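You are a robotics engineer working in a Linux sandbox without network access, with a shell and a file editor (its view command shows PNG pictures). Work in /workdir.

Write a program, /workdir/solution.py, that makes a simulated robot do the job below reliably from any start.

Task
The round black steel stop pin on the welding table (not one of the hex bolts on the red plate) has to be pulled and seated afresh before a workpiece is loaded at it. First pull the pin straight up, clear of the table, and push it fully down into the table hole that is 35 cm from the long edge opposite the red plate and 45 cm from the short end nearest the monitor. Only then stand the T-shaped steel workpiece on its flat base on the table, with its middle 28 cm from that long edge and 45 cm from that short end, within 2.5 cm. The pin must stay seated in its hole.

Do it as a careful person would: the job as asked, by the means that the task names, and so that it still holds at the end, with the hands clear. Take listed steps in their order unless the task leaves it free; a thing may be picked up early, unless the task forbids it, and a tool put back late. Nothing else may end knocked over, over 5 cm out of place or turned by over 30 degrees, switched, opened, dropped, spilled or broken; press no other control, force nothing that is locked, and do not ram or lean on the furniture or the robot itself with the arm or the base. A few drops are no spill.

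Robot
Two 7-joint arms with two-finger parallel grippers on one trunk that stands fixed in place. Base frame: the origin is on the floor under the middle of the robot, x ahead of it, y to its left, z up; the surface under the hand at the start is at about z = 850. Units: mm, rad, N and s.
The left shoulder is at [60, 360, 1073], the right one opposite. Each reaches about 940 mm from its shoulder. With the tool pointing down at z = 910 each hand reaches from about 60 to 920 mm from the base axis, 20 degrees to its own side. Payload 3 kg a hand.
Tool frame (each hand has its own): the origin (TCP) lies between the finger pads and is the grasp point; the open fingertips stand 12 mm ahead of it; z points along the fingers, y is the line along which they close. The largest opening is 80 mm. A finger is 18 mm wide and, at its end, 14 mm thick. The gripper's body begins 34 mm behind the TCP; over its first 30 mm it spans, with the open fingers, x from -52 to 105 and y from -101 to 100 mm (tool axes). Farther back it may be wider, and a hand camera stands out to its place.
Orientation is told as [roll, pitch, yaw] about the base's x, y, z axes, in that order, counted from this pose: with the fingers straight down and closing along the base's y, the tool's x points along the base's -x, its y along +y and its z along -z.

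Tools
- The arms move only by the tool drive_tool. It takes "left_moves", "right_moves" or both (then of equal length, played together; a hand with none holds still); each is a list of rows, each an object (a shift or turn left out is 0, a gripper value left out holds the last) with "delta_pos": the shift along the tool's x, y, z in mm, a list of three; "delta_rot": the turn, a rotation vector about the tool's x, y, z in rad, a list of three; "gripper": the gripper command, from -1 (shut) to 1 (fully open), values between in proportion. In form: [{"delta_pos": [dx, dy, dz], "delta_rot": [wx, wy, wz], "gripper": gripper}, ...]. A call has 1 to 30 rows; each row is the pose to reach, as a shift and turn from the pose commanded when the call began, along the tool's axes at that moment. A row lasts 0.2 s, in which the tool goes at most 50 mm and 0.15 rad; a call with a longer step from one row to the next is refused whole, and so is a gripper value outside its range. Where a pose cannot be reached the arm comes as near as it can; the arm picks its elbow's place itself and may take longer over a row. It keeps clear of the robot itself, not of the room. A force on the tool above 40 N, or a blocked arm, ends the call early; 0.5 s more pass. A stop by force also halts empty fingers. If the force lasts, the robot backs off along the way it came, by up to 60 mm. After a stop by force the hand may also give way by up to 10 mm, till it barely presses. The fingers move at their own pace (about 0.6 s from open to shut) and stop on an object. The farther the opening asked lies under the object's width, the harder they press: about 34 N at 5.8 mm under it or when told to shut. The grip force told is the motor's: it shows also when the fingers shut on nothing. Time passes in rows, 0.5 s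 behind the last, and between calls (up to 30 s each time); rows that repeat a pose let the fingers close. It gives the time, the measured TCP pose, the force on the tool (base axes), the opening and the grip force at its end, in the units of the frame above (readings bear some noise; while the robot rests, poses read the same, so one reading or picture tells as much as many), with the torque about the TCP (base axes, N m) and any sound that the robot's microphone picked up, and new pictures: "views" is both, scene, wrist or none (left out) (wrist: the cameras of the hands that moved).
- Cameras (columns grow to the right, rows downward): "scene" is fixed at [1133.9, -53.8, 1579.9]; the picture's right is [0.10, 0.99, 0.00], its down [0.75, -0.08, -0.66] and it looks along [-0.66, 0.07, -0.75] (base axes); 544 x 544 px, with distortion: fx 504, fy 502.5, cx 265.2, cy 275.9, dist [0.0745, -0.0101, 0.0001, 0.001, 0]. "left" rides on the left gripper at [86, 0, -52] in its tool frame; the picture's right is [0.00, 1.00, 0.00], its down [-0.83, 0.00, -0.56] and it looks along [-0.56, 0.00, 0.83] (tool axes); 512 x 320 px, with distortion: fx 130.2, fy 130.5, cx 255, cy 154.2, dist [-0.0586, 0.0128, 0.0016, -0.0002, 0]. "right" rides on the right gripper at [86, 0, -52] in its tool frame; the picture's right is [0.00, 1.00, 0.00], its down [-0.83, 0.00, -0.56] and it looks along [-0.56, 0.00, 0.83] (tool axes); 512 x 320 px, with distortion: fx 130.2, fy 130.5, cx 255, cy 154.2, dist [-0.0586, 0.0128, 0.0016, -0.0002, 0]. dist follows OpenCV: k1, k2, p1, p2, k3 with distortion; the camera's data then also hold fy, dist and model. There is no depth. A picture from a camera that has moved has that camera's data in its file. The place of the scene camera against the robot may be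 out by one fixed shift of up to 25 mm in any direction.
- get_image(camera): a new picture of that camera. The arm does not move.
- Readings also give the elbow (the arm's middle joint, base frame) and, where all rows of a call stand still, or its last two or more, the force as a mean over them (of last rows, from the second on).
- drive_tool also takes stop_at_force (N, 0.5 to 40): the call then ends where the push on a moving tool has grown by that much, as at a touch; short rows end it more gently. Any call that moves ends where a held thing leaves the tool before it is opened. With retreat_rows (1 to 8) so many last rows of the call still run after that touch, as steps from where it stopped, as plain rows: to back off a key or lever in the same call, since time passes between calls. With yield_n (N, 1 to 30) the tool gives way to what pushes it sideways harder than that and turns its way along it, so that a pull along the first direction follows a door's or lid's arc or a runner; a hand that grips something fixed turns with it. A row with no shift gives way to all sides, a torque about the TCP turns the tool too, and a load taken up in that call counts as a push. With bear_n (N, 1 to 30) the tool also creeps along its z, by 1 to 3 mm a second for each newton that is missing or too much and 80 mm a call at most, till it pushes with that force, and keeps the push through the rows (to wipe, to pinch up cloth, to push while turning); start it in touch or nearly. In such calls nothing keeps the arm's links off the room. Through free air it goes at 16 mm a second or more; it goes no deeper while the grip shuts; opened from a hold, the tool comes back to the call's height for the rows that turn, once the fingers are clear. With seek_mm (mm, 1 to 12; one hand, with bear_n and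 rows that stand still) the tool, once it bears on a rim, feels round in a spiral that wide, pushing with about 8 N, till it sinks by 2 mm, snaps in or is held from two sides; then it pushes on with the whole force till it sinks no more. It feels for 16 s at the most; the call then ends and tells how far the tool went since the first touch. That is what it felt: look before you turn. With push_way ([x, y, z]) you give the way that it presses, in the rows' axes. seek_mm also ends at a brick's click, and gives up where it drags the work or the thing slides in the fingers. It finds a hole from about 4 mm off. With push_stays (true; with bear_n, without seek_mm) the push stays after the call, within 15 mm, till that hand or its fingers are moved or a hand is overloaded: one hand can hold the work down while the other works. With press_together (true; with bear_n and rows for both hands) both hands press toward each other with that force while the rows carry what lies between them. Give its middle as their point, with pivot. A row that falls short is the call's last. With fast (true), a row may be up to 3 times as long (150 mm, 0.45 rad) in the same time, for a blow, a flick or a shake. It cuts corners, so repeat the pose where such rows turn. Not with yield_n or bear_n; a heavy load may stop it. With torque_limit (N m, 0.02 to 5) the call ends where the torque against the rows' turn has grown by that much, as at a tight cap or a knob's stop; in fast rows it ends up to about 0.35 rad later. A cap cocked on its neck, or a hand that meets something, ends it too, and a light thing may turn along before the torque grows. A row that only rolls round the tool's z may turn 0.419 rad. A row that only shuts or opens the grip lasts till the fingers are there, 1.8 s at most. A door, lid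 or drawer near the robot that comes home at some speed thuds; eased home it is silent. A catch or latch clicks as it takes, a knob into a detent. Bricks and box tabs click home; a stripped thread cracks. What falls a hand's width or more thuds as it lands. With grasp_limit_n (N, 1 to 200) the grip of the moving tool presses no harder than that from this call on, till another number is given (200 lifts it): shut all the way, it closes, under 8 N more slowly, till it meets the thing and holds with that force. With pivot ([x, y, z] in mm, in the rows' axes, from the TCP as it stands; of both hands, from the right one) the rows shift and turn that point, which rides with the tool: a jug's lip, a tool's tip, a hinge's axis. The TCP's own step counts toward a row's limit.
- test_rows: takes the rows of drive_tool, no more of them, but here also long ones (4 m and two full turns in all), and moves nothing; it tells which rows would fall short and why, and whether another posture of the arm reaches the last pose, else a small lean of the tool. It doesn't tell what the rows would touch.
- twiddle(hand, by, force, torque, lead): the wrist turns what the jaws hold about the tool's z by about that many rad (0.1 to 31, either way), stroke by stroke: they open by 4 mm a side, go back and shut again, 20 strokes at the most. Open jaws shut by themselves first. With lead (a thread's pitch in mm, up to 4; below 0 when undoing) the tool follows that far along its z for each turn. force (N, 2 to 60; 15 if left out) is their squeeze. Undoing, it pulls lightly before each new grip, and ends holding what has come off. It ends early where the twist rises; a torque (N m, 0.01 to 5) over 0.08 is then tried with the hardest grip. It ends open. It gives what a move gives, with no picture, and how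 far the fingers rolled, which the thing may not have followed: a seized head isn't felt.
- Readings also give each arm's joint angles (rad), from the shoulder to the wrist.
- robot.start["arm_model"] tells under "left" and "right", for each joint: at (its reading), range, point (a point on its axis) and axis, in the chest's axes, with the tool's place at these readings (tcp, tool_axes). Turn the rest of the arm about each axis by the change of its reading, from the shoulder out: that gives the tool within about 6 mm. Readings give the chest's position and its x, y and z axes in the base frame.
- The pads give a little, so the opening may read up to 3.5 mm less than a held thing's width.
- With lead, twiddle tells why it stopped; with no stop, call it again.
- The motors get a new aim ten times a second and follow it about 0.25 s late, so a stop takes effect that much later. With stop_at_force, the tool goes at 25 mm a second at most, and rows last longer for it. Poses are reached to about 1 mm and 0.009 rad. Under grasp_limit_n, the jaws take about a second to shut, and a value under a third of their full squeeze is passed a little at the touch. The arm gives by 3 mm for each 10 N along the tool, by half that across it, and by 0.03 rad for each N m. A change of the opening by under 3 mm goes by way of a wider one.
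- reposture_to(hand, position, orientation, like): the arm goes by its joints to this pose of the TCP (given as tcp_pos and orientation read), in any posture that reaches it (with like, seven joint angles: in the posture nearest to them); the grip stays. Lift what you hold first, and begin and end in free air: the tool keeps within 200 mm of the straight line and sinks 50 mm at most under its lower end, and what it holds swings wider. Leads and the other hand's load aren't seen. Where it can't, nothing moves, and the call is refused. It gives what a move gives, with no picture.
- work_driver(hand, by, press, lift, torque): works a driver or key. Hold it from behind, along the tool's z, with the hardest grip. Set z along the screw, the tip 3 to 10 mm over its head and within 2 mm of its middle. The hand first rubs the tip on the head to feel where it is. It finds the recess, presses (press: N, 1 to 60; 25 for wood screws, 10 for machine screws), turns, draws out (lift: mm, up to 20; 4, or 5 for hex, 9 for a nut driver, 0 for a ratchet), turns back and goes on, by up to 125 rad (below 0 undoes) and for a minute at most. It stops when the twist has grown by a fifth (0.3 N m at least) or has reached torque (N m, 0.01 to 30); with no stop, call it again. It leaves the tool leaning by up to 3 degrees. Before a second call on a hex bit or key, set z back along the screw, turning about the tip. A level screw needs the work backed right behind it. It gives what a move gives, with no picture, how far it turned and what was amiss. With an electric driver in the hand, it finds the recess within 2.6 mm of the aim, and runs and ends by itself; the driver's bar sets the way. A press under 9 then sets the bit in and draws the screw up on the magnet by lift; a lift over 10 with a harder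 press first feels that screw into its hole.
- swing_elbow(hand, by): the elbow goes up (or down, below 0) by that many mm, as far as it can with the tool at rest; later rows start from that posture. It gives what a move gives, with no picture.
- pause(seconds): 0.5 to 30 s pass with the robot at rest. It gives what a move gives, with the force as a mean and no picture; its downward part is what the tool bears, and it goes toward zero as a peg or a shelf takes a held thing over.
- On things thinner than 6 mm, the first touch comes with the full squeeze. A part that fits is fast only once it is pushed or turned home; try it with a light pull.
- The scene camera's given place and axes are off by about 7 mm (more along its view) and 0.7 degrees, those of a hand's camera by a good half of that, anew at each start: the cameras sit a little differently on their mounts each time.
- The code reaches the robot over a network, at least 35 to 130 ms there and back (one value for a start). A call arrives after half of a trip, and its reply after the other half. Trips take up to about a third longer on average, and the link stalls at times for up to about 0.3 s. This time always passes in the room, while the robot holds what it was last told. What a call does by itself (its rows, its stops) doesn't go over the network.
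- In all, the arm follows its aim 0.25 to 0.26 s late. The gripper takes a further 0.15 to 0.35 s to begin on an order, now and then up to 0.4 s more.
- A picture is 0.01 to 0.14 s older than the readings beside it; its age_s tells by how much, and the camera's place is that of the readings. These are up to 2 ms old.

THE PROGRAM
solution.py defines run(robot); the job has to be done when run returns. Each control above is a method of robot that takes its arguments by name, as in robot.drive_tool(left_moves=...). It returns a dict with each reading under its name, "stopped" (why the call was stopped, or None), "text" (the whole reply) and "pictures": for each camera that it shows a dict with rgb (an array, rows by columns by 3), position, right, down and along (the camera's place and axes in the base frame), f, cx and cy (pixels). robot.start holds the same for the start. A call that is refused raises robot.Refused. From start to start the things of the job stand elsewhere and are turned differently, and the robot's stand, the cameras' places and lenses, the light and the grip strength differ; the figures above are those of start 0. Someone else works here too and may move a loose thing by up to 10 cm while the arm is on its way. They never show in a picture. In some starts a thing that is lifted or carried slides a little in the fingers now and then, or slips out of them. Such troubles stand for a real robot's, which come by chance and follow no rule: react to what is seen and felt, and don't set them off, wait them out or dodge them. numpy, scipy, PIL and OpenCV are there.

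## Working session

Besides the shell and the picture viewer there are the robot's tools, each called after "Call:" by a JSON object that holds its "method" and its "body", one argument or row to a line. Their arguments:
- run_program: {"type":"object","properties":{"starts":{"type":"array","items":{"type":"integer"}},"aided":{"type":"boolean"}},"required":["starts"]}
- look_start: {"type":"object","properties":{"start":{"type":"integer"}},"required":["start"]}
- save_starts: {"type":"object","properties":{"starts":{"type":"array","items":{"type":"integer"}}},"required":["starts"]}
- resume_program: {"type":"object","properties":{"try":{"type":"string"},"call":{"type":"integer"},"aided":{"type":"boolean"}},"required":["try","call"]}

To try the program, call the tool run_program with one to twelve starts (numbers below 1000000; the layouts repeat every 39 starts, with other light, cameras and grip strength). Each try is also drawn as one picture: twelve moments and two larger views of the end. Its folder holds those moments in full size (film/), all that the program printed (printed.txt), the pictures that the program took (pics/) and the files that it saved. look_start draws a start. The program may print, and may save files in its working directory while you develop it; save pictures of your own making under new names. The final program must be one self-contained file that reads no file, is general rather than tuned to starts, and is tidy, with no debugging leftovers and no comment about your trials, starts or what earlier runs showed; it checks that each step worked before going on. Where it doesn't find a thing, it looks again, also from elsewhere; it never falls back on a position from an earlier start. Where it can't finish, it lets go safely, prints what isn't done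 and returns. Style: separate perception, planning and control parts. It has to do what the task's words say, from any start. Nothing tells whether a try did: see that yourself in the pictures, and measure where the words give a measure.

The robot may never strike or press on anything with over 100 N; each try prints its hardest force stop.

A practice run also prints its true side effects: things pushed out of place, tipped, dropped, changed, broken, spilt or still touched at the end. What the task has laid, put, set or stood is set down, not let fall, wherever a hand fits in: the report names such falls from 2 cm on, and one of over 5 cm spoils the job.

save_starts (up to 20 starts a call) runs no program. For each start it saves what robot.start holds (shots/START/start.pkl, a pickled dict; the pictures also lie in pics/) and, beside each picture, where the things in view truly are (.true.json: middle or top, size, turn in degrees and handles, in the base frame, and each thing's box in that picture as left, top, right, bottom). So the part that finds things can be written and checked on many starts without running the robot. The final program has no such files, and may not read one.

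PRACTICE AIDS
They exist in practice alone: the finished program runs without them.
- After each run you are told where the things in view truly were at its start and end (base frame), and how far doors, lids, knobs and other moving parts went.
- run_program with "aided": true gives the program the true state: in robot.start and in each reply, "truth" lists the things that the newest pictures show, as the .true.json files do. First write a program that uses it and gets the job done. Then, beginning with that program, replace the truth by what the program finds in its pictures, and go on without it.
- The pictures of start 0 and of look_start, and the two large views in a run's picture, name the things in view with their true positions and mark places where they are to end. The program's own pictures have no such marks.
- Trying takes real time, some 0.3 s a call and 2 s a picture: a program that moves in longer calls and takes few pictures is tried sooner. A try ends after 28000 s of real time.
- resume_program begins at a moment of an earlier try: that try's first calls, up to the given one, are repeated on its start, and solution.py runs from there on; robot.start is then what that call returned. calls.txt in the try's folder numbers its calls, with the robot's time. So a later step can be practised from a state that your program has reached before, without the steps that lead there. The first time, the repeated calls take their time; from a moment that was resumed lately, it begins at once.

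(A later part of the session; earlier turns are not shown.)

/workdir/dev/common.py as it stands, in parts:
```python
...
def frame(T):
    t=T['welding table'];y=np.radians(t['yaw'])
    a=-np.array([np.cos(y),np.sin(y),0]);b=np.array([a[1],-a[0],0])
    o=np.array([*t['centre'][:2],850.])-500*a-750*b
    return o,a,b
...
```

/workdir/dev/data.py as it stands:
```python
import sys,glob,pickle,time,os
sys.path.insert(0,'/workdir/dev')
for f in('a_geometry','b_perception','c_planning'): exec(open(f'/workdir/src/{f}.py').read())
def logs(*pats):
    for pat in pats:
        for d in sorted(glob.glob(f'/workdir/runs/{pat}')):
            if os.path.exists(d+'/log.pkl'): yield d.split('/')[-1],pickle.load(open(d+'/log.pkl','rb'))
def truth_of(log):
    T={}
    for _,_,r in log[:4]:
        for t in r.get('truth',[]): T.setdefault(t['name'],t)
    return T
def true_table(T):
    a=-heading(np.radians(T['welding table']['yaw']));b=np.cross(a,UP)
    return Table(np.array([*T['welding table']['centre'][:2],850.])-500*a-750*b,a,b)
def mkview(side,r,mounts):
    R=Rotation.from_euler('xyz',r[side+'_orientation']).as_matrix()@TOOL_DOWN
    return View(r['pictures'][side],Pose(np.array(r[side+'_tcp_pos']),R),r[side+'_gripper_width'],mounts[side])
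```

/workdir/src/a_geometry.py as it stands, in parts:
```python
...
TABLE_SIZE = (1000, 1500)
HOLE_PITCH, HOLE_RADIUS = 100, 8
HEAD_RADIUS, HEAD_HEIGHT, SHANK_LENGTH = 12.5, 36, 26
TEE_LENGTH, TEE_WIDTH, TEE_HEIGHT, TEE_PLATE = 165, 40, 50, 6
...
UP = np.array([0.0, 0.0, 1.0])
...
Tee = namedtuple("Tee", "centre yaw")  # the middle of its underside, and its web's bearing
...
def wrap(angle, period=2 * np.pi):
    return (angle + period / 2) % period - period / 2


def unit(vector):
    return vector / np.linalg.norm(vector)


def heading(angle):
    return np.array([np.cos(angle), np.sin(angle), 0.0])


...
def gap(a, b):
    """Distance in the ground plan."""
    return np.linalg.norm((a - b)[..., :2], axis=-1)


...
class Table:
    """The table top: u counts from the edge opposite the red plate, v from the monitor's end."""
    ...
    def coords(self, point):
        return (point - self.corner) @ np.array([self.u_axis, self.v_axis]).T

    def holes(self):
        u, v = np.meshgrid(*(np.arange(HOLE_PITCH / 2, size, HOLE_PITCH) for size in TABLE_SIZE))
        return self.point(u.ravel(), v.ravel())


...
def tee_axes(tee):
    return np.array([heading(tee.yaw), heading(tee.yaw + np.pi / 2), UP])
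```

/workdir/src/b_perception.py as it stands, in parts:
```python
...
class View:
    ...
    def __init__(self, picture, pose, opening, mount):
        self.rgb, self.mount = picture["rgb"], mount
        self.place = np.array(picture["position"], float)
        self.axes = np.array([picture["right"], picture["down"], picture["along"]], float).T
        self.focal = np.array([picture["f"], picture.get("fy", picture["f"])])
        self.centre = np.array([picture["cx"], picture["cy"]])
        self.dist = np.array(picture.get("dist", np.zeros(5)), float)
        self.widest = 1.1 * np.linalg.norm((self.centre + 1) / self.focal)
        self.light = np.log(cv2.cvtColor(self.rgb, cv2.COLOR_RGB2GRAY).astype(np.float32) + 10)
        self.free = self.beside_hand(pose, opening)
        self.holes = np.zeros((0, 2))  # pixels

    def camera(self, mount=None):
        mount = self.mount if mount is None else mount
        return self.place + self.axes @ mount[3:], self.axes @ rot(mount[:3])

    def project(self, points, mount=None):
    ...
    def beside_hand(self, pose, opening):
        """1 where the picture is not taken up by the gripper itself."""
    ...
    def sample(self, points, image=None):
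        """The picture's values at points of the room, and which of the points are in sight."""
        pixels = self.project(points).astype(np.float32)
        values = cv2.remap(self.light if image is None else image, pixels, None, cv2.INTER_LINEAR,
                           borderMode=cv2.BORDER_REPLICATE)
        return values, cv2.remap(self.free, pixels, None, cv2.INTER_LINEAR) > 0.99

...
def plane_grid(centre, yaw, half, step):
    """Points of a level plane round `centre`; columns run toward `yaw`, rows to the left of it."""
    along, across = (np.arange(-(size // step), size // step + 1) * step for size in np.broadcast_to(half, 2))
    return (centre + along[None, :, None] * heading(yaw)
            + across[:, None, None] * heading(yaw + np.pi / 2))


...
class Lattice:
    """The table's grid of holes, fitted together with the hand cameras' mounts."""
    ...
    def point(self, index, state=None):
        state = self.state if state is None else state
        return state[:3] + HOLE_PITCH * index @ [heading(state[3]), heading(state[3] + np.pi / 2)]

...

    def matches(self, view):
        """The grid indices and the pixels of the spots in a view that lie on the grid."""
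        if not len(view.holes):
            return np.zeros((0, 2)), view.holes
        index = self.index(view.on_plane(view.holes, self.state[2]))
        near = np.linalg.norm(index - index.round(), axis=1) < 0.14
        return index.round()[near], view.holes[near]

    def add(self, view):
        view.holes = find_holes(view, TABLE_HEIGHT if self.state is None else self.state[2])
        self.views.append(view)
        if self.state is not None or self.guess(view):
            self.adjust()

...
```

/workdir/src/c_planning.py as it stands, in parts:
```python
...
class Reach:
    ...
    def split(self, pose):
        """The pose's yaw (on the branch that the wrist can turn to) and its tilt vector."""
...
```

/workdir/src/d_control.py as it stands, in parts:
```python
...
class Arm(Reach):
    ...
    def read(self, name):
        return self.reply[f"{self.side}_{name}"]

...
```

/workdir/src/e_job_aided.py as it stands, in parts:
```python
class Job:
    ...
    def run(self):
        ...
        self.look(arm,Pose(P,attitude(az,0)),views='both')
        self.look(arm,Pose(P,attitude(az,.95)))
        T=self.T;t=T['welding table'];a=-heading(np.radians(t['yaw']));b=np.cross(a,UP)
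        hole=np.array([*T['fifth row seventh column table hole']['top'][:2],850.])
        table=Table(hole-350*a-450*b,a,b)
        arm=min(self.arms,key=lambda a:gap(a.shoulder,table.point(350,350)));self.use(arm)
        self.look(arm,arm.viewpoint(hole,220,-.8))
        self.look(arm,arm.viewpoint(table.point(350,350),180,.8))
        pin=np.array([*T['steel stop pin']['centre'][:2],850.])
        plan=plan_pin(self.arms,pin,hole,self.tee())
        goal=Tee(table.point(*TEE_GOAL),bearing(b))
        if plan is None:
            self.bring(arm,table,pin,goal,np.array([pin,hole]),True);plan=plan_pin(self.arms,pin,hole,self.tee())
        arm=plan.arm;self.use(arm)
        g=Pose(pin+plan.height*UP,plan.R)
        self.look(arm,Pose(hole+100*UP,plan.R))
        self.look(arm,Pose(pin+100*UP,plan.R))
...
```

View /workdir/pics/s.png

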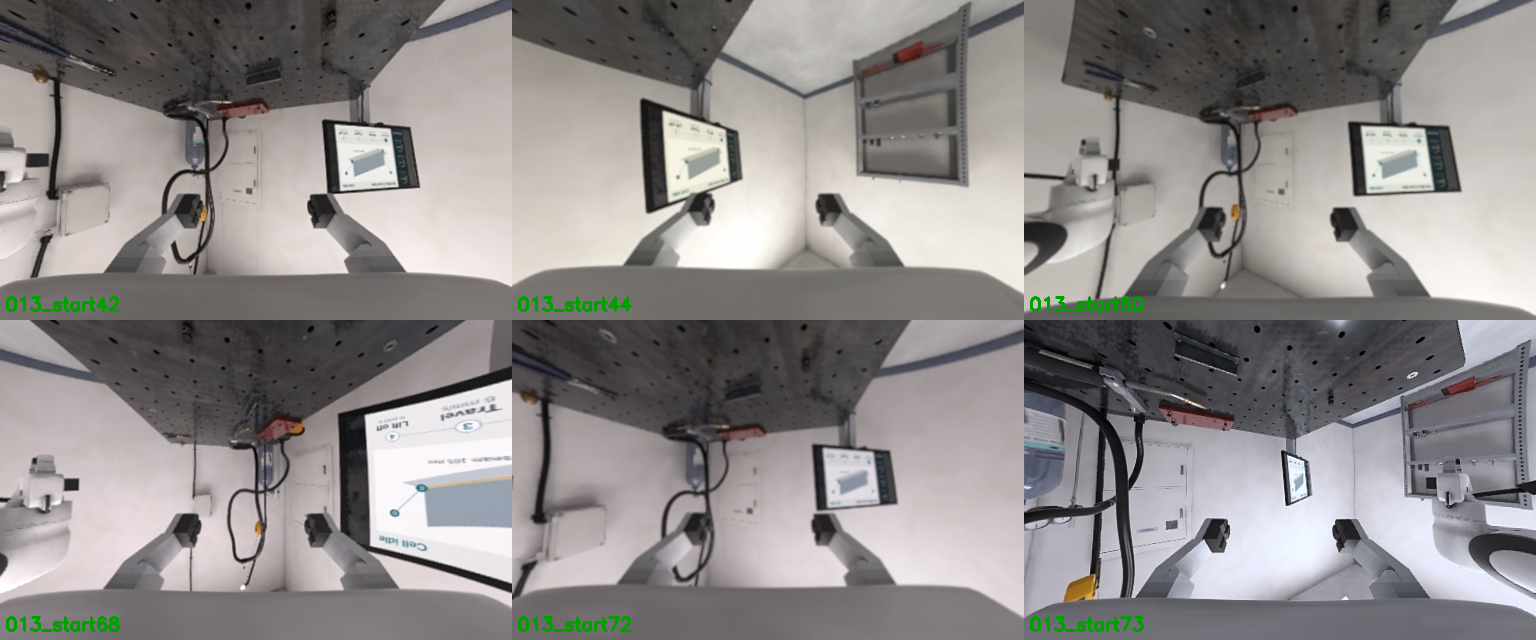

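```bash
cd /workdir/src && cat >> b_perception.py <<'E'

def find_outline(lattice):
    """Which part of the grid is the table: a corner and the ways along the short and the long side."""
    span, z = 24, lattice.state[2]
    index = np.stack(np.mgrid[-span:span + 1, -span:span + 1], -1)
    nodes = lattice.point(index)
    votes = np.zeros(index.shape[:2])
    for view in lattice.views:
        found = lattice.matches(view)[0].astype(int) + span
        if len(found) < 8:
            continue
        samples = [view.sample(lattice.point(index + shift)) for shift in product((-0.3, 0, 0.3), repeat=2)]
        light = np.median([values for values, _ in samples], axis=0)
        sharpness = view.sharpness(nodes)
        seen = np.all([seen for _, seen in samples], axis=0) & (sharpness > 0.03)
        bright = light > np.median(light[tuple(found.T)]) + 0.45
        vote = seen * np.where(bright, -1.0, np.where(sharpness > 0.15, 0, 0.3))
        vote[tuple(found.T)] = 1.5
        votes += vote
    fits = []
    for long_side in (0, 1):
        shape = np.array(TABLE_SIZE[::-1] if long_side == 0 else TABLE_SIZE) // HOLE_PITCH
        sums = np.lib.stride_tricks.sliding_window_view(votes, shape).sum((2, 3))
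        fits += [(score, first, long_side) for first, score in np.ndenumerate(sums)]
    (best, first, long_side), (second, _, _) = sorted(fits)[:-3:-1]
    if best - second < 4:
        return None
    axes = [heading(lattice.state[3]), heading(lattice.state[3] + np.pi / 2)]
    return np.array(first) - span - 0.5, np.eye(2)[1 - long_side], np.eye(2)[long_side]


def red_side(views, table):
    """1 if the red plate lies at the table's far long edge, -1 if at the near one, else None."""
    step, (width, length) = 5, TABLE_SIZE
    u, v = np.meshgrid(np.arange(0, width, step), np.arange(0, length, step))
    red, looks = np.zeros(u.shape), np.zeros(u.shape)
    for view in views:
        colour, seen = view.sample(table.point(u, v) + 15 * UP, view.rgb.astype(np.float32) + 5)
        if seen.any():
            r, g, b = np.moveaxis(colour / np.median(colour[seen], axis=0), -1, 0)
            red += seen & (r > 1.35 * g) & (r > 1.35 * b) & (g < 1.25 * b)
            looks += seen
    red = red > looks / 3
    near, far = (red[part].sum() * step ** 2 for part in (u < width / 3, u > 2 * width / 3))
    if max(near, far) < max(15000, 3 * min(near, far)):
        return None
    return 1 if far > near else -1


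def find_screen(view):
    """The ray to a lit screen: a bright quadrangle with a picture on it, in a thin black frame."""
    wall = np.percentile(view.light[view.free > 0], 75)
    for level in (0.45, 0.7, 1.0):
        bright = (view.light > wall - level).astype(np.uint8)
        contours, nesting = cv2.findContours(bright, cv2.RETR_CCOMP, cv2.CHAIN_APPROX_NONE)
        for contour, (_, _, _, parent) in zip(contours, nesting[0]):
            area = cv2.contourArea(contour)
            if parent >= 0 or area < 200:
                continue
            corners = cv2.approxPolyDP(cv2.convexHull(contour), 0.04 * cv2.arcLength(contour, True), True)
            if len(corners) != 4 or abs(cv2.contourArea(corners) / area - 1) > 0.12:
                continue
            rays = view.rays(corners.reshape(4, 2))
            ray = unit((rays / np.linalg.norm(rays, axis=1, keepdims=True)).sum(0))
            inside = cv2.drawContours(np.zeros_like(bright), [contour], 0, 1, -1)
            content = view.light[cv2.erode(inside, np.ones((5, 5), np.uint8)) > 0]
            if ray[2] < -0.25 or len(content) < 50:
                continue
            dim, lit = np.percentile(content, (8, 75))
            darkest = cv2.erode(view.light, np.ones((7, 7), np.uint8))[contour[:, 0, 1], contour[:, 0, 0]]
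            if lit > wall - 0.25 and lit - dim > 0.15 and np.percentile(darkest, 90) < lit - 0.6:
                return ray
    return None


def monitor_side(views, table):
    """1 if the monitor stands at the table's end v = 0, -1 if at the other, else None."""
    votes = 0
    for view in views:
        ray = find_screen(view)
        if ray is not None:
            v = table.coords(view.place + np.outer((500, 1500), ray))[:, 1]
            votes += np.sign(TABLE_SIZE[1] / 2 - v).sum() / 2
    return np.sign(votes) or None


def pin_contrast(view, feet):
    """How much darker than both its flanks a pin's head would be at each foot; NaN if out of sight."""
    away = (feet - view.camera()[0]) * [1, 1, 0]
    flank = np.cross(UP, away / np.linalg.norm(away, axis=1, keepdims=True))
    lateral = np.array([-19, -17, -7, -3.5, 0, 3.5, 7, 17, 19])
    heights = np.linspace(12, HEAD_HEIGHT, 7)
    points = feet[:, None, None] + lateral[:, None, None] * flank[:, None, None] + heights[:, None] * UP
    light, seen = view.sample(points.reshape(len(feet), -1, 3))
    light = light.reshape(points.shape[:3])
    left, head, right = (light[:, part].reshape(len(feet), -1) for part in (np.s_[:2], np.s_[2:7], np.s_[7:]))
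    contrast = np.minimum(np.median(left, 1), np.median(right, 1)) - np.percentile(head, 40, axis=1)
    return np.where(seen.all(1) & (view.sharpness(feet) > 0.08), contrast, np.nan)


def edge_strength(gradient, length, step):
    """The contrast of edges that run along the rows, averaged over pieces of the given length."""
    pieces = cv2.blur(gradient, (int(length / step) | 1, 1))
    return np.tanh(pieces / 0.05)


def tee_scores(view, centre, yaw, half, step):
    """How well the workpiece's edges fit a view, for each of its places on a level grid."""
    def gradients(height):
        light, seen = view.sample(plane_grid(centre + height * UP, yaw, half + np.array([100, 30]), step))
        seen = cv2.erode(seen.astype(np.uint8), np.ones((3, 3), np.uint8))
        return [seen * part for part in np.gradient(cv2.GaussianBlur(light, None, 1.0 / step), step)]

    def shifted(image, along, across):
        size = int(half // step) * 2 + 1
        middle = ((image.shape[1] - 1) / 2 + along / step, (image.shape[0] - 1) / 2 + across / step)
        return cv2.getRectSubPix(image.astype(np.float32), (size, size), middle)

    def line(image, across):
        return np.mean([shifted(image, along, across) for along in (-64, -32, 0, 32, 64)], axis=0)

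    (top, top_ends), (base, base_ends) = gradients(TEE_HEIGHT), gradients(TEE_PLATE)
    top, base = edge_strength(top, 32, step), abs(edge_strength(base, 32, step))
    top_ends, base_ends = edge_strength(top_ends.T, 4, step).T, abs(edge_strength(base_ends.T, 30, step).T)
    end, plate = TEE_LENGTH / 2, TEE_PLATE / 2
    stripe = line(np.maximum(top, -0.3), -plate) + line(np.maximum(-top, -0.3), plate)
    sides = line(base, -TEE_WIDTH / 2) + line(base, TEE_WIDTH / 2)
    ends = shifted(base_ends, -end, 0) + shifted(base_ends, end, 0)
    tips = shifted(top_ends, -end, 0) - shifted(top_ends, end, 0)
    return (stripe + 0.6 * sides + 0.25 * ends + 0.15 * tips) / 4


def match_tee(views, centre, yaws, half, step):
    best = (-np.inf, None)
    for yaw in yaws:
        scores = np.mean([tee_scores(view, centre, yaw, half, step) for view in views], axis=0)
        peak = np.unravel_index(scores.argmax(), scores.shape)
        if scores[peak] > best[0]:
            best = scores[peak], Tee(plane_grid(centre, yaw, half, step)[peak], yaw)
    return best


def find_tee(views, near, radius):
    """The standing workpiece within `radius` of a place, and how well it fits."""
    _, tee = match_tee(views, near, np.radians(np.arange(0, 180, 2.5)), radius, 2.5)
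    return match_tee(views, tee.centre, tee.yaw + np.radians(np.arange(-3, 3.1, 0.5)), 14, 1.0)

E
cat > ../dev/t_all.py <<'E'
from data import *
np.set_printoptions(precision=2,suppress=True)
for name,log in logs(*sys.argv[1:]):
    T=truth_of(log);tb=true_table(T);mounts={s:np.zeros(6) for s in('left','right')};L=Lattice(mounts);out=[]
    for side,tag,r in log[1:3]: L.add(mkview(side,r,mounts))
    o=find_outline(L)
    if o is None: out.append('NO OUTLINE')
    else:
        c=L.point(o[0]);t=Table(c,(L.point(o[0]+o[1])-c)/100,(L.point(o[0]+o[2])-c)/100)
        out.append('ctr %.0f'%gap(t.point(500,750),tb.point(500,750)))
        rs=red_side(L.views,t);ms=monitor_side(L.views,t)
        out+=['red',rs and round(rs*t.u_axis@tb.u_axis),'mon',ms and round(ms*t.v_axis@tb.v_axis)]
    for side,tag,r in log[3:5]: L.add(mkview(side,r,mounts))
    feet=L.point(L.index(tb.holes()).round());pin=np.array(T['steel stop pin']['centre']);i=gap(feet,pin).argmin()
    C=np.array([pin_contrast(v,feet) for v in L.views]);m=np.nansum(np.clip(C,-.2,.4),0)/(1+np.isfinite(C).sum(0));j=[k for k in np.argsort(-m) if k!=i][0]
    out+=['pin',C[:,i],'%.2f'%m[i],'next %.2f'%m[j],tb.coords(feet[j]).round(-1)]
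    print(name[4:],*out)
E
cd ../dev && python t_all.py '012*' '013*'
```

```text
start16 ctr 4 red 1 mon 1 pin [ 0.38  0.52 -0.33  0.45] 0.20 next 0.20 [850. 650.]
start7 ctr 3 red 1 mon 1 pin [0.34 0.79  nan 0.59] 0.29 next 0.20 [ 50. 350.]
start42 ctr 4 red 1 mon 1 pin [0.03 0.09  nan 0.48] 0.13 next 0.22 [ 150. 1350.]
start44 NO OUTLINE pin [0.21  nan  nan 0.57] 0.20 next 0.20 [850. 650.]
start48 ctr 3 red 1 mon 1 pin [0.16 0.31  nan 0.33] 0.20 next 0.20 [850. 650.]
start52 ctr 4 red 1 mon -1 pin [ nan 0.53  nan 0.35] 0.25 next 0.20 [950. 650.]
start54 ctr 3 red 1 mon 1 pin [ 0.35  0.37 -0.31  0.47] 0.18 next 0.20 [850. 650.]
start57 ctr 4 red 1 mon -1 pin [ 0.5   0.68 -0.31  0.54] 0.20 next 0.20 [850. 650.]
start58 ctr 6 red 1 mon 1 pin [0.58 0.39  nan 0.36] 0.29 next 0.27 [950. 650.]
start60 ctr 3 red 1 mon 1 pin [0.32 0.5   nan 0.48] 0.28 next 0.20 [950. 650.]
start61 ctr 3 red 1 mon None pin [0.4   nan  nan 0.44] 0.27 next 0.20 [950. 650.]
start68 NO OUTLINE pin [0.14 0.27  nan 0.36] 0.19 next 0.21 [850. 650.]
start72 ctr 7 red 1 mon None pin [ 0.18  0.42 -0.24  0.25] 0.13 next 0.20 [850. 650.]
start73 ctr 2 red 1 mon None pin [ nan 1.13  nan 0.22] 0.21 next 0.20 [850. 950.]
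```

```bash
cd /workdir/dev && cat > t_show.py <<'E'
from data import *
rows=[]
for name,log in logs('012_start16','013_start4[28]','013_start5[47]','013_start7[23]','013_start68'):
    T=truth_of(log);mounts={s:np.zeros(6) for s in('left','right')};L=Lattice(mounts);pin=np.array(T['steel stop pin']['centre']);row=[]
    for side,tag,r in log[1:7]: L.add(mkview(side,r,mounts))
    for v in L.views:
        p=v.project(pin+15*UP);c=cv2.getRectSubPix(v.rgb,(44,44),tuple(np.clip(p,0,600)))[:,:,::-1]
        row.append(cv2.resize(np.clip(c*1.8,0,255).astype(np.uint8),(132,132),interpolation=cv2.INTER_CUBIC))
    rows.append(np.hstack(row))
cv2.imwrite('/workdir/pics/s.png',np.hstack([np.vstack(rows[:4]),np.vstack(rows[4:])]))
E
python t_show.py && echo ok
```

```text
ok
```

View /workdir/pics/s.png

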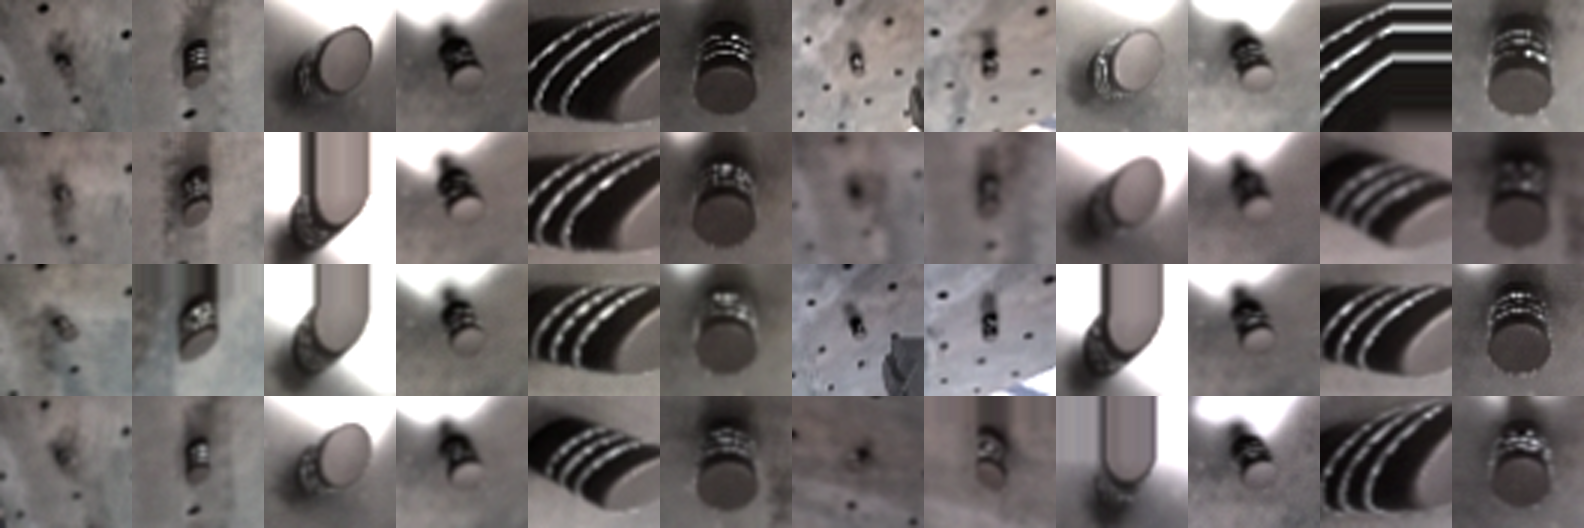

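```bash
cd /workdir/dev && cat > t_show.py <<'E'
from data import *
ims=[]
for name,log in logs('013_start5[27]','013_start61','013_start7[23]','013_start68'):
    mounts={s:np.zeros(6) for s in('left','right')}
    for side,tag,r in log[1:3]:
        v=mkview(side,r,mounts);ray=find_screen(v)
        if ray is not None: print(name,tag,v.project(v.place+ray*100).round())
    wall=np.percentile(v.light[v.free>0],75)
    im=np.stack([(v.light>wall-l)*255 for l in(.3,.6,1.0)],-1).mean(-1).astype(np.uint8)[40:260,60:]
    ims.append(im)
cv2.imwrite('/workdir/pics/s.png',np.vstack([np.hstack(ims[i:i+3]) for i in(0,3)]))
E
python t_show.py && echo ok
```

```text
013_start52 run:590/run/look [109. 125.]
013_start57 run:590/run/look [100. 126.]
013_start61 run:590/run/look [251. 140.]
ok
```

View /workdir/pics/s.png

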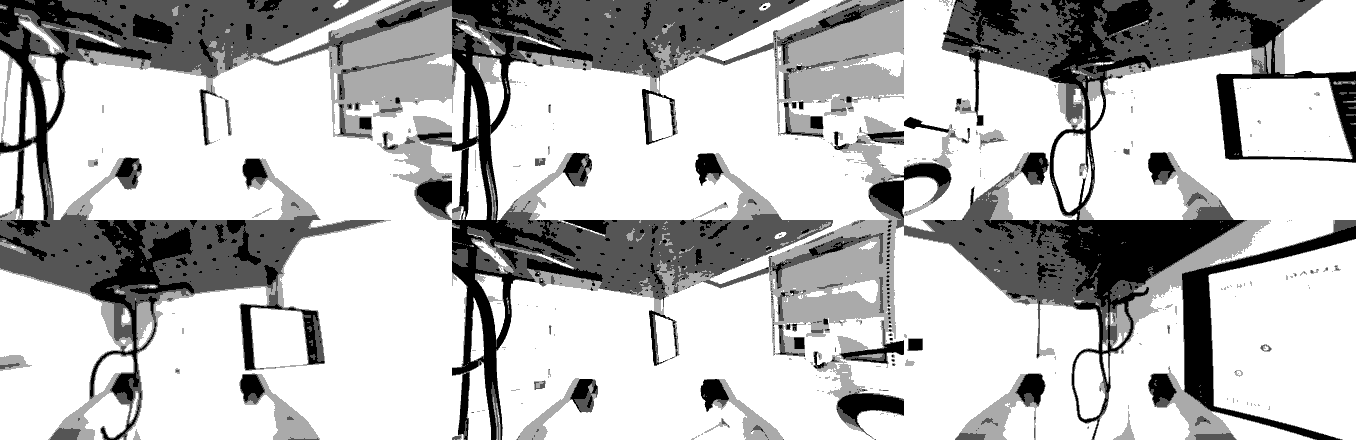

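```bash
cd /workdir/src && python - <<'E'
s=open('b_perception.py').read()
i=s.index('def find_screen');j=s.index('def monitor_side')
s=s[:i]+'''def is_upright_rectangle(view, contour):
    """Whether an outline has four straight sides, as an upright rectangle would show them."""
    outline = contour[:, 0]
    corners = cv2.approxPolyDP(cv2.convexHull(contour), 0.04 * cv2.arcLength(contour, True), True)[:, 0]
    if len(corners) != 4:
        return False
    first, *others = sorted(np.abs(outline - corner).sum(1).argmin() for corner in corners)
    rays = np.roll(view.rays(outline), -first, axis=0)
    rays /= np.linalg.norm(rays, axis=1, keepdims=True)
    normals = []
    for side in np.split(rays, np.array(others) - first):
        if len(side) < 10:
            return False
        normal = np.linalg.svd(side[2:-2], full_matrices=False)[2][2]
        if np.percentile(abs(side[2:-2] @ normal), 80) * view.focal[0] > 0.7 + len(side) / 150:
            return False
        normals.append(normal)
    normals = np.roll(normals, int(abs(normals[0][2]) > abs(normals[1][2])), axis=0)
    level = np.cross(normals[1], normals[3])
    return abs(normals[::2, 2]).max() < 0.2 and abs(level[2]) < 0.3 * np.linalg.norm(level)


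def find_screen(view):
    """The ray to a lit screen: a bright rectangle with a picture on it, in a black frame."""
    wall = np.percentile(view.light[view.free > 0], 75)
    dip = cv2.morphologyEx(view.light, cv2.MORPH_BLACKHAT, np.ones((7, 7), np.uint8))
    darkest = cv2.erode(view.light, np.ones((7, 7), np.uint8))
    for level in (0.5, 0.3, 0.2, 0.12):
        bright = ((dip < level) & (view.light > wall - 0.6)).astype(np.uint8)
        _, labels, stats, _ = cv2.connectedComponentsWithStats(bright, connectivity=4)
        for label in 1 + np.flatnonzero(stats[1:, cv2.CC_STAT_AREA] > 200):
            contour = cv2.findContours((labels == label).astype(np.uint8), cv2.RETR_EXTERNAL,
                                       cv2.CHAIN_APPROX_NONE)[0][0]
            ray = unit(view.rays(contour.mean(0))[0])
            inside = cv2.drawContours(np.zeros_like(bright), [contour], 0, 1, -1)
            content = view.light[cv2.erode(inside, np.ones((5, 5), np.uint8)) > 0]
            if ray[2] < -0.25 or len(content) < 80:
                continue
            dim, lit = np.percentile(content, (8, 75))
            frame = np.percentile(darkest[contour[:, 0, 1], contour[:, 0, 0]], 40)
            if lit > wall - 0.25 and dim < lit - 0.12 and frame < lit - 0.9 and is_upright_rectangle(view, contour):
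                return ray
    return None


'''+s[j:]
i=s.index('def pin_contrast');j=s.index('def edge_strength')
s=s[:i]+'''def pin_contrast(view, feet):
    """How much darker than both its flanks a pin's side would be at each foot; NaN if out of sight."""
    sight = view.camera()[0] - feet
    front = sight * [1, 1, 0] / np.linalg.norm(sight[:, :2], axis=1, keepdims=True)
    angles = np.radians(np.linspace(-50, 50, 5))
    plan = np.r_[[(5, -19), (5, -17)], HEAD_RADIUS * np.c_[np.cos(angles), np.sin(angles)], [(5, 17), (5, 19)]]
    columns = feet[:, None] + plan @ np.stack([front, np.cross(UP, front)], 1)
    points = columns[:, :, None] + np.linspace(10, HEAD_HEIGHT - 2, 9)[:, None] * UP
    light, seen = view.sample(points.reshape(len(feet), -1, 3))
    left, side, right = np.split(light, (18, 63), axis=1)
    contrast = np.minimum(np.median(left, 1), np.median(right, 1)) - np.percentile(side, 30, axis=1)
    usable = seen.all(1) & (view.sharpness(feet) > 0.1) & (gap(sight, 0) > 0.35 * sight[:, 2])
    return np.where(usable, contrast, np.nan)


def pin_evidence(lattice, views, feet):
    """For each hole, how much speaks for a pin in it: a dark head, no open hole, no red plate."""
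    total, weights = np.zeros(len(feet)), np.full(len(feet), 0.15)
    index = lattice.index(feet).round()
    for view in views:
        contrast, weight = pin_contrast(view, feet), np.minimum(view.sharpness(feet), 0.5)
        found = (index[:, None] == lattice.matches(view)[0]).all(2).any(1)
        colour, _ = view.sample(feet[:, None] + [25 * heading(k) + 15 * UP for k in range(6)], view.redness)
        value = np.clip(contrast, -0.1, 0.6) - 0.3 * (found & (weight > 0.25)) - (colour.mean(1) > 0.3)
        total += np.nan_to_num(weight * value)
        weights += weight * np.isfinite(value)
    return total / weights


'''+s[j:]
s=s.replace("""        self.free = self.beside_hand(pose, opening)
""","""        self.free = self.beside_hand(pose, opening)
        colour = cv2.GaussianBlur(self.rgb.astype(np.float32), None, 0.7) + 5
        r, g, b = np.moveaxis(colour / np.median(colour[self.free > 0], axis=0), -1, 0)
        self.redness = ((r > 1.35 * g) & (r > 1.35 * b) & (g < 1.25 * b)).astype(np.float32)
""")
s=s.replace("""        colour, seen = view.sample(table.point(u, v) + 15 * UP, view.rgb.astype(np.float32) + 5)
        if seen.any():
            r, g, b = np.moveaxis(colour / np.median(colour[seen], axis=0), -1, 0)
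            red += seen & (r > 1.35 * g) & (r > 1.35 * b) & (g < 1.25 * b)
            looks += seen
""","""        redness, seen = view.sample(table.point(u, v) + 15 * UP, view.redness)
        red += seen * redness
        looks += seen
""")
open('b_perception.py','w').write(s)
s=open('../dev/t_all.py').read()
s=s.replace("m=np.nansum(np.clip(C,-.2,.4),0)/(1+np.isfinite(C).sum(0))","m=pin_evidence(L,L.views,feet)")
s=s.replace("    print(name[4:],*out)","""    scr=''
    for side,tag,r in log:
        for h in r['pictures']:
            if h!='scene':
                v=mkview(h,r,mounts);ms=monitor_side([v],tb);scr+={None:'0' if find_screen(v) is not None else '',1:'+',-1:'X'}[ms]
    print(name[4:],*out,scr)""")
open('../dev/t_all.py','w').write(s)
E
cd ../dev && python t_all.py '012*' '013*'
```

```text
start16 ctr 4 red 1 mon 1 pin [0.77 0.88 0.37 0.99] 0.22 next 0.34 [950. 350.] +
start7 ctr 3 red 1 mon 1 pin [0.51 0.76  nan 1.14] 0.29 next 0.34 [250. 350.] +
start42 ctr 4 red 1 mon 1 pin [0.49 0.45  nan 0.99] 0.24 next 0.35 [250. 450.] +
start44 NO OUTLINE pin [0.63  nan 1.83 1.01] 0.46 next 0.24 [250. 350.] 
start48 ctr 3 red 1 mon 1 pin [0.38  nan  nan 0.69] 0.26 next 0.26 [950. 350.] +
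start52 ctr 4 red 1 mon 1 pin [ nan 0.64  nan 0.81] 0.29 next 0.25 [150. 450.] +
start54 ctr 3 red 1 mon 1 pin [0.53 0.74 0.29 0.86] 0.18 next 0.33 [450. 550.] +
start57 ctr 4 red 1 mon 1 pin [0.68 1.01 0.22 0.83] 0.17 next 0.37 [150. 850.] +
start58 ctr 6 red 1 mon 1 pin [0.97 0.8   nan 0.68] 0.31 next 0.33 [150. 350.] +
start60 ctr 3 red 1 mon 1 pin [0.4  0.73  nan 0.62] 0.38 next 0.21 [950. 450.] +
start61 ctr 3 red 1 mon 1 pin [0.76  nan  nan 0.85] 0.31 next 0.37 [150. 350.] +
start68 NO OUTLINE pin [0.51 0.45  nan 0.66] 0.35 next 0.36 [450. 150.] +
start72 ctr 7 red 1 mon 1 pin [0.52 0.5  0.4  0.71] 0.34 next 0.30 [950. 350.] +
start73 ctr 2 red 1 mon 1 pin [ nan 1.23  nan 0.75] 0.29 next 0.36 [250. 950.] +
```

```bash
cd /workdir/src && python - <<'E'
s=open('b_perception.py').read()
old=s[s.index("    left, side, right = np.split(light, (18, 63), axis=1)"):s.index("def pin_evidence")]
new='''    left, side, right = np.split(light, (18, 63), axis=1)
    rays = points[:, 2:7].reshape(len(feet), -1, 3) - view.camera()[0]
    behind = sight[:, None] - rays * sight[:, None, 2:] / rays[..., 2:]
    telling = gap(behind, 0) > HOLE_RADIUS + 3  # an open hole would be dark as well
    ranked = np.sort(np.where(telling, side, np.inf), axis=1)
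    dark = ranked[np.arange(len(feet)), telling.sum(1) * 2 // 5]
    usable = seen.all(1) & (view.sharpness(feet) > 0.1) & (telling.sum(1) > 15)
    return np.where(usable, np.minimum(np.median(left, 1), np.median(right, 1)) - dark, np.nan)


'''
s=s.replace(old,new)
s=s.replace("lattice.matches(view)[0]).all(2).any(1)\n        colour","lattice.matches(view, 0.025)[0]).all(2).any(1)\n        colour")
s=s.replace("def matches(self, view):","def matches(self, view, tolerance=0.14):").replace("axis=1) < 0.14","axis=1) < tolerance")
open('b_perception.py','w').write(s)
E
cd ../dev && python t_all.py '012*' '013*'
```

```text
start16 ctr 4 red 1 mon 1 pin [0.43 0.74  nan 0.69] 0.47 next 0.33 [950. 350.] +
start7 ctr 3 red 1 mon 1 pin [0.29 0.74  nan 0.93] 0.46 next 0.17 [950. 650.] +
start42 ctr 4 red 1 mon 1 pin [0.22 0.29  nan 0.71] 0.24 next 0.27 [950. 350.] +
start44 NO OUTLINE pin [ nan  nan  nan 0.59] 0.41 next 0.15 [950. 250.] 
start48 ctr 3 red 1 mon 1 pin [0.28  nan  nan 0.46] 0.31 next 0.24 [950. 350.] +
start52 ctr 4 red 1 mon 1 pin [ nan 0.52  nan 0.73] 0.45 next 0.19 [850. 650.] +
start54 ctr 3 red 1 mon 1 pin [0.38 0.63  nan 0.6 ] 0.35 next 0.26 [950. 350.] +
start57 ctr 4 red 1 mon 1 pin [0.55 0.8   nan 0.7 ] 0.48 next 0.33 [950. 350.] +
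start58 ctr 6 red 1 mon 1 pin [0.57 0.68  nan 0.5 ] 0.47 next 0.20 [  50. 1450.] +
start60 ctr 3 red 1 mon 1 pin [0.28 0.58  nan 0.52] 0.42 next 0.18 [950. 450.] +
start61 ctr 3 red 1 mon 1 pin [0.62  nan  nan 0.56] 0.30 next 0.26 [950. 350.] +
start68 NO OUTLINE pin [0.16 0.43  nan 0.51] 0.35 next 0.09 [950. 450.] +
start72 ctr 7 red 1 mon 1 pin [0.26 0.43  nan 0.4 ] 0.32 next 0.21 [950. 350.] +
start73 ctr 2 red 1 mon 1 pin [ nan 0.99  nan 0.67] 0.46 next 0.30 [950. 350.] +
```

```bash
cd /workdir/dev && cat > t_tee.py <<'E'
from data import *
for name,log in logs(*sys.argv[1:]):
    mounts={s:np.zeros(6) for s in('left','right')};L=Lattice(mounts);out=[]
    for k,(side,tag,r) in enumerate(log[1:]):
        v=mkview(side,r,mounts);z=r[side+'_tcp_pos'][2]
        if z>985: L.add(v)
        t=[t for t in r['truth'] if t['name']=='tacked steel tee']
        if not t or k<2 or z<925 or r[side+'_finger_force']>5 and r[side+'_gripper_width']>3: continue
        t=t[0];c=np.array([*t['centre'][:2],850.]);t0=time.time()
        if not v.sample(c[None,None]+25*UP)[1].all(): out.append('-');continue
        sc,tee=find_tee([v],c+[30,-20,0],130)
        e=(tee.centre-c)@tee_axes(tee)[:2].T;ey=np.degrees(wrap(tee.yaw-np.radians(t['yaw']+90),np.pi))
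        bad=abs(e[0])>5 or abs(e[1])>3 or abs(ey)>2
        out.append('%.2f'%sc+('(%s z%d %.0f %.0f %.0f)'%(side[0],z-850,*e,ey) if bad else ''))
    print(name[4:],*out,'%.1fs'%(time.time()-t0))
E
python t_tee.py '012*' '013*'
cat > t_show.py <<'E'
from data import *
ims=[]
for name,log in logs('013_start44','013_start68'):
    for side,tag,r in [(log[1][0],0,log[0][2]),log[1],log[2]]:
        ims.append(cv2.resize(r['pictures'][side]['rgb'][:270,:,::-1],None,fx=.8,fy=.8,interpolation=cv2.INTER_AREA))
    T={t['name']:t for _,_,r in log for t in r['truth']};tb=true_table(T)
    for k,t in T.items():
        if 'centre' in t and 'steel' not in k: print(k,tb.coords(np.array(t['centre'])).round(),t['centre'],t['size'],t['yaw'])
cv2.imwrite('/workdir/pics/s.png',np.vstack([np.hstack(ims[i:i+3]) for i in(0,3)]))
E
python t_show.py && echo ok
```

```text
start16 0.63(l z219 -15 -3 0) 0.83 0.43(l z100 46 -3 0) - 0.79 0.55(r z88 13 1 -0) 0.79 0.90 0.90 0.94 0.7s
start7 0.84 0.93 0.92 0.75 0.92 0.58(l z101 43 1 -1) - 0.91 0.78 0.78 0.94 1.1s
start42 0.64 0.73 0.47(l z101 -10 -3 -1) - - 0.74 0.74 0.89 0.78 0.77 0.95 0.8s
start44 0.38 0.60 0.26(r z100 83 84 75) - 0.94 0.91 0.92 0.91 1.2s
start48 0.69 0.80 0.34(l z99 6 -0 -2) - - 0.78 0.79 0.79 0.92 0.8s
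start52 0.52(l z220 -11 1 0) 0.78 - - 0.74 0.79 0.79 0.91 0.83 0.83 0.93 0.9s
start54 0.78 0.74(l z177 -7 -2 0) 0.60(l z98 1 -3 1) 0.43(l z100 -72 -2 2) 0.40 0.83 0.83 0.92 0.9s
start57 0.65 - 0.56(l z99 6 0 -1) 0.20(l z100 94 -78 22) 0.95 0.88 0.89 0.97 1.1s
start58 0.91 0.81 0.79 0.47(l z100 79 -2 2) 0.94 0.85 0.85 0.96 1.1s
start60 0.55 0.64(l z180 21 0 0) - - 0.92 0.79(r z92 2 4 0) 0.79(r z92 1 4 0) 0.94 1.2s
start61 0.85 0.81 0.47 - 0.80 0.87 0.86 0.86 0.96 0.8s
start68 0.57 0.43(r z177 -10 -2 2) 0.31(r z99 8 104 3) - - 0.75 0.75 0.94 0.90 0.90 0.91 1.0s
start72 0.74 0.80 0.55 0.59 0.48 0.81 0.91 0.91 0.91 0.83 0.83 0.88 0.8s
start73 0.73 - 0.71(l z100 6 1 0) 0.46(l z99 9 -0 0) 0.96 0.82 0.82 0.94 0.7s
welding table [500. 750.] [-300.0, -950.0, 425.0] [1000.0, 1500.0, 850.0] 90.0
black hex bolt [950. 649.] [-199.0, -1400.0, 857.0] [32.0, 32.0, 63.0] 90.0
sooty gas nozzle [655. 801.] [-351.0, -1105.0, 883.0] [27.0, 26.0, 82.0] 177.0
welding table [500. 750.] [1025.0, -318.0, 425.0] [1000.0, 1500.0, 850.0] -135.0
sooty gas nozzle [655. 802.] [1171.0, -245.0, 883.0] [27.0, 26.0, 82.0] -48.0
black hex bolt [850. 650.] [1202.0, 0.0, 857.0] [32.0, 32.0, 63.0] -135.0
red base plate [896. 795.] [1337.0, -70.0, 868.0] [192.0, 380.0, 37.0] -135.0Traceback (most recent call last):
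  File "/workdir/dev/t_show.py", line 8, in <module>
    if 'centre' in t and 'steel' not in k: print(k,tb.coords(np.array(t['centre'])).round(),t['centre'],t['size'],t['yaw'])
                                                                                                        ~^^^^^^^^
KeyError: 'size'
```

View /workdir/pics/s.png

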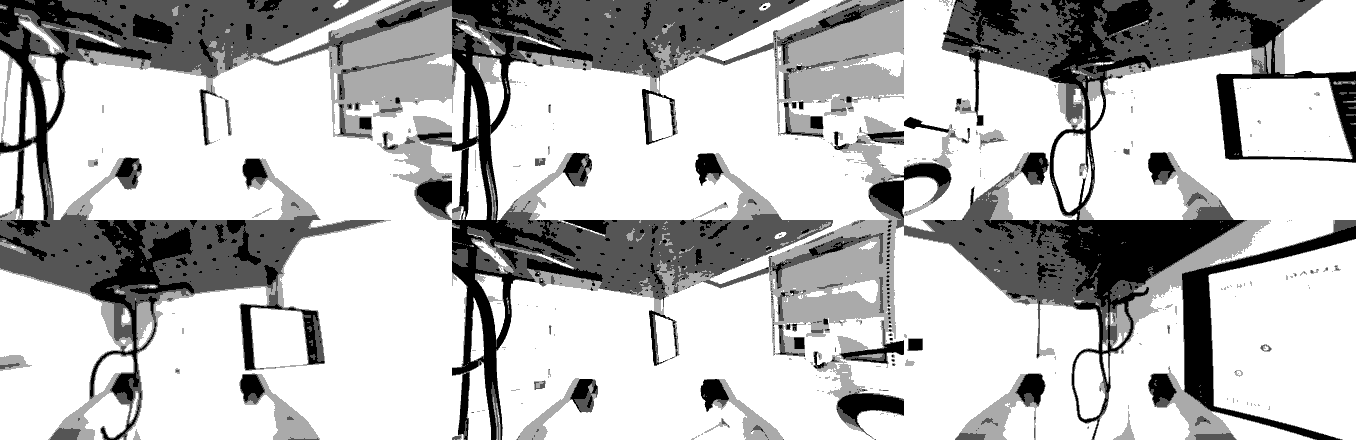

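```bash
cd /workdir/dev && rm ../pics/s.png; sed -i "s/,t\['size'\],t\['yaw'\]/,t.get('size'),t.get('yaw')/" t_show.py && python t_show.py | grep -v -e hex -e "welding table" -e nozzle
```

```text
red base plate [896. 795.] [1337.0, -70.0, 868.0] [192.0, 380.0, 37.0] -135.0
teaching monitor [1027.  -85.] [807.0, 645.0, 1219.0] None None
```

View /workdir/pics/s.png

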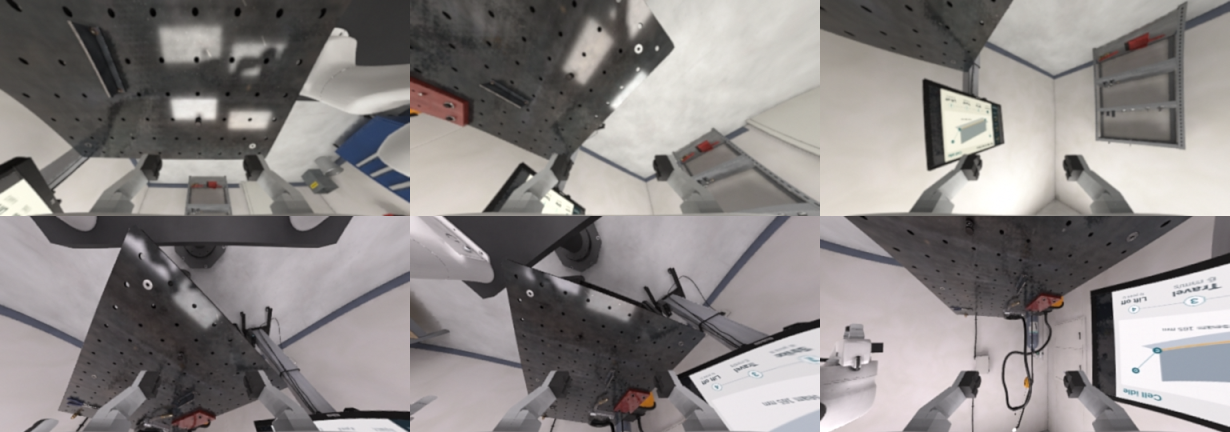

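```bash
cd /workdir/dev && cat > t_out.py <<'E'
from data import *
src=open('/workdir/src/b_perception.py').read()
exec(src.replace("    if best - second < 4:","    DBG[:]=[best-second,votes,sorted(fits)[:-4:-1]]\n    if 0:"));DBG=[]
for name,log in logs(*sys.argv[1:]):
    T=truth_of(log);tb=true_table(T);mounts={s:np.zeros(6) for s in('left','right')};L=Lattice(mounts);out=[]
    for k,(side,r) in enumerate([('left',log[0][2]),('right',log[0][2])]+[(x[0],x[2]) for x in log[1:4]]):
        L.add(mkview(side,r,mounts))
        if L.state is None: out.append('none');continue
        o=find_outline(L);c=L.point(o[0]);t=Table(c,(L.point(o[0]+o[1])-c)/100,(L.point(o[0]+o[2])-c)/100)
        out.append('%d:%.1f%s'%(len(L.matches(L.views[-1])[0]),DBG[0],'' if gap(t.point(500,750),tb.point(500,750))<30 else 'X'))
        if k==3 and '68' in name:
            V=DBG[1];print(DBG[2]);print('\n'.join(''.join(' ' if x==0 else '#' if x>1 else '+' if x>0 else '.' for x in row[14:]) for row in V[14:42]))
    print(name[4:],*out)
E
python t_out.py '012*' '013*'
```

```text
start16 47:4.1 66:13.6 50:24.8 42:31.6 49:31.6
start7 64:2.7 67:2.7 56:17.5 41:20.8 50:28.3
start42 58:2.7 74:4.2 56:20.0 38:23.6 50:30.4
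start44 none 50:5.0 40:9.8 11:13.7 49:14.9
start48 51:0.9 68:0.9 54:15.7 40:23.3 51:28.1
start52 62:5.2 56:10.5 59:19.4 35:26.2 48:26.2
start54 47:3.9 67:11.9 45:21.8 38:28.6 47:28.6
start57 51:0.9 74:2.4 72:13.1 40:17.3 46:25.4
start58 57:2.7 67:2.7 56:15.7 37:23.1 49:23.5
start60 39:0.0X 63:0.0X 33:15.5 30:18.5 41:26.0
start61 53:0.0 81:1.8 57:16.6 41:25.2 51:30.2
[(np.float64(304.2), (21, 12), 1), (np.float64(291.5), (21, 13), 1), (np.float64(272.5), (21, 14), 1)]
....                               
......                             
......+.                           
......+...                         
...........                        
.............                      
.............                      
+############                      
 +++#########                      
 +++++#######..                    
 ++++########...                   
 +++#########....                  
 ++++########....                  
 +++++#######....                  
  ++++++#####....                  
  ++++++#####.....                 
  +++++++####.....                 
   ++.............                 
   .+...+.........                 
    ....++........                 
    ...++....+....                 
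     .++..........                 
      ++..........                 
       .......+...                 
        ......+  .                 
        .....                      
       ......                      
       ......                      
start68 36:1.5 56:9.7 50:13.7 39:12.7 48:12.7
start72 36:4.8 73:7.9 23:21.4 20:27.0 41:29.2
start73 51:0.0 77:1.5 76:13.5 42:17.7 50:26.2
```

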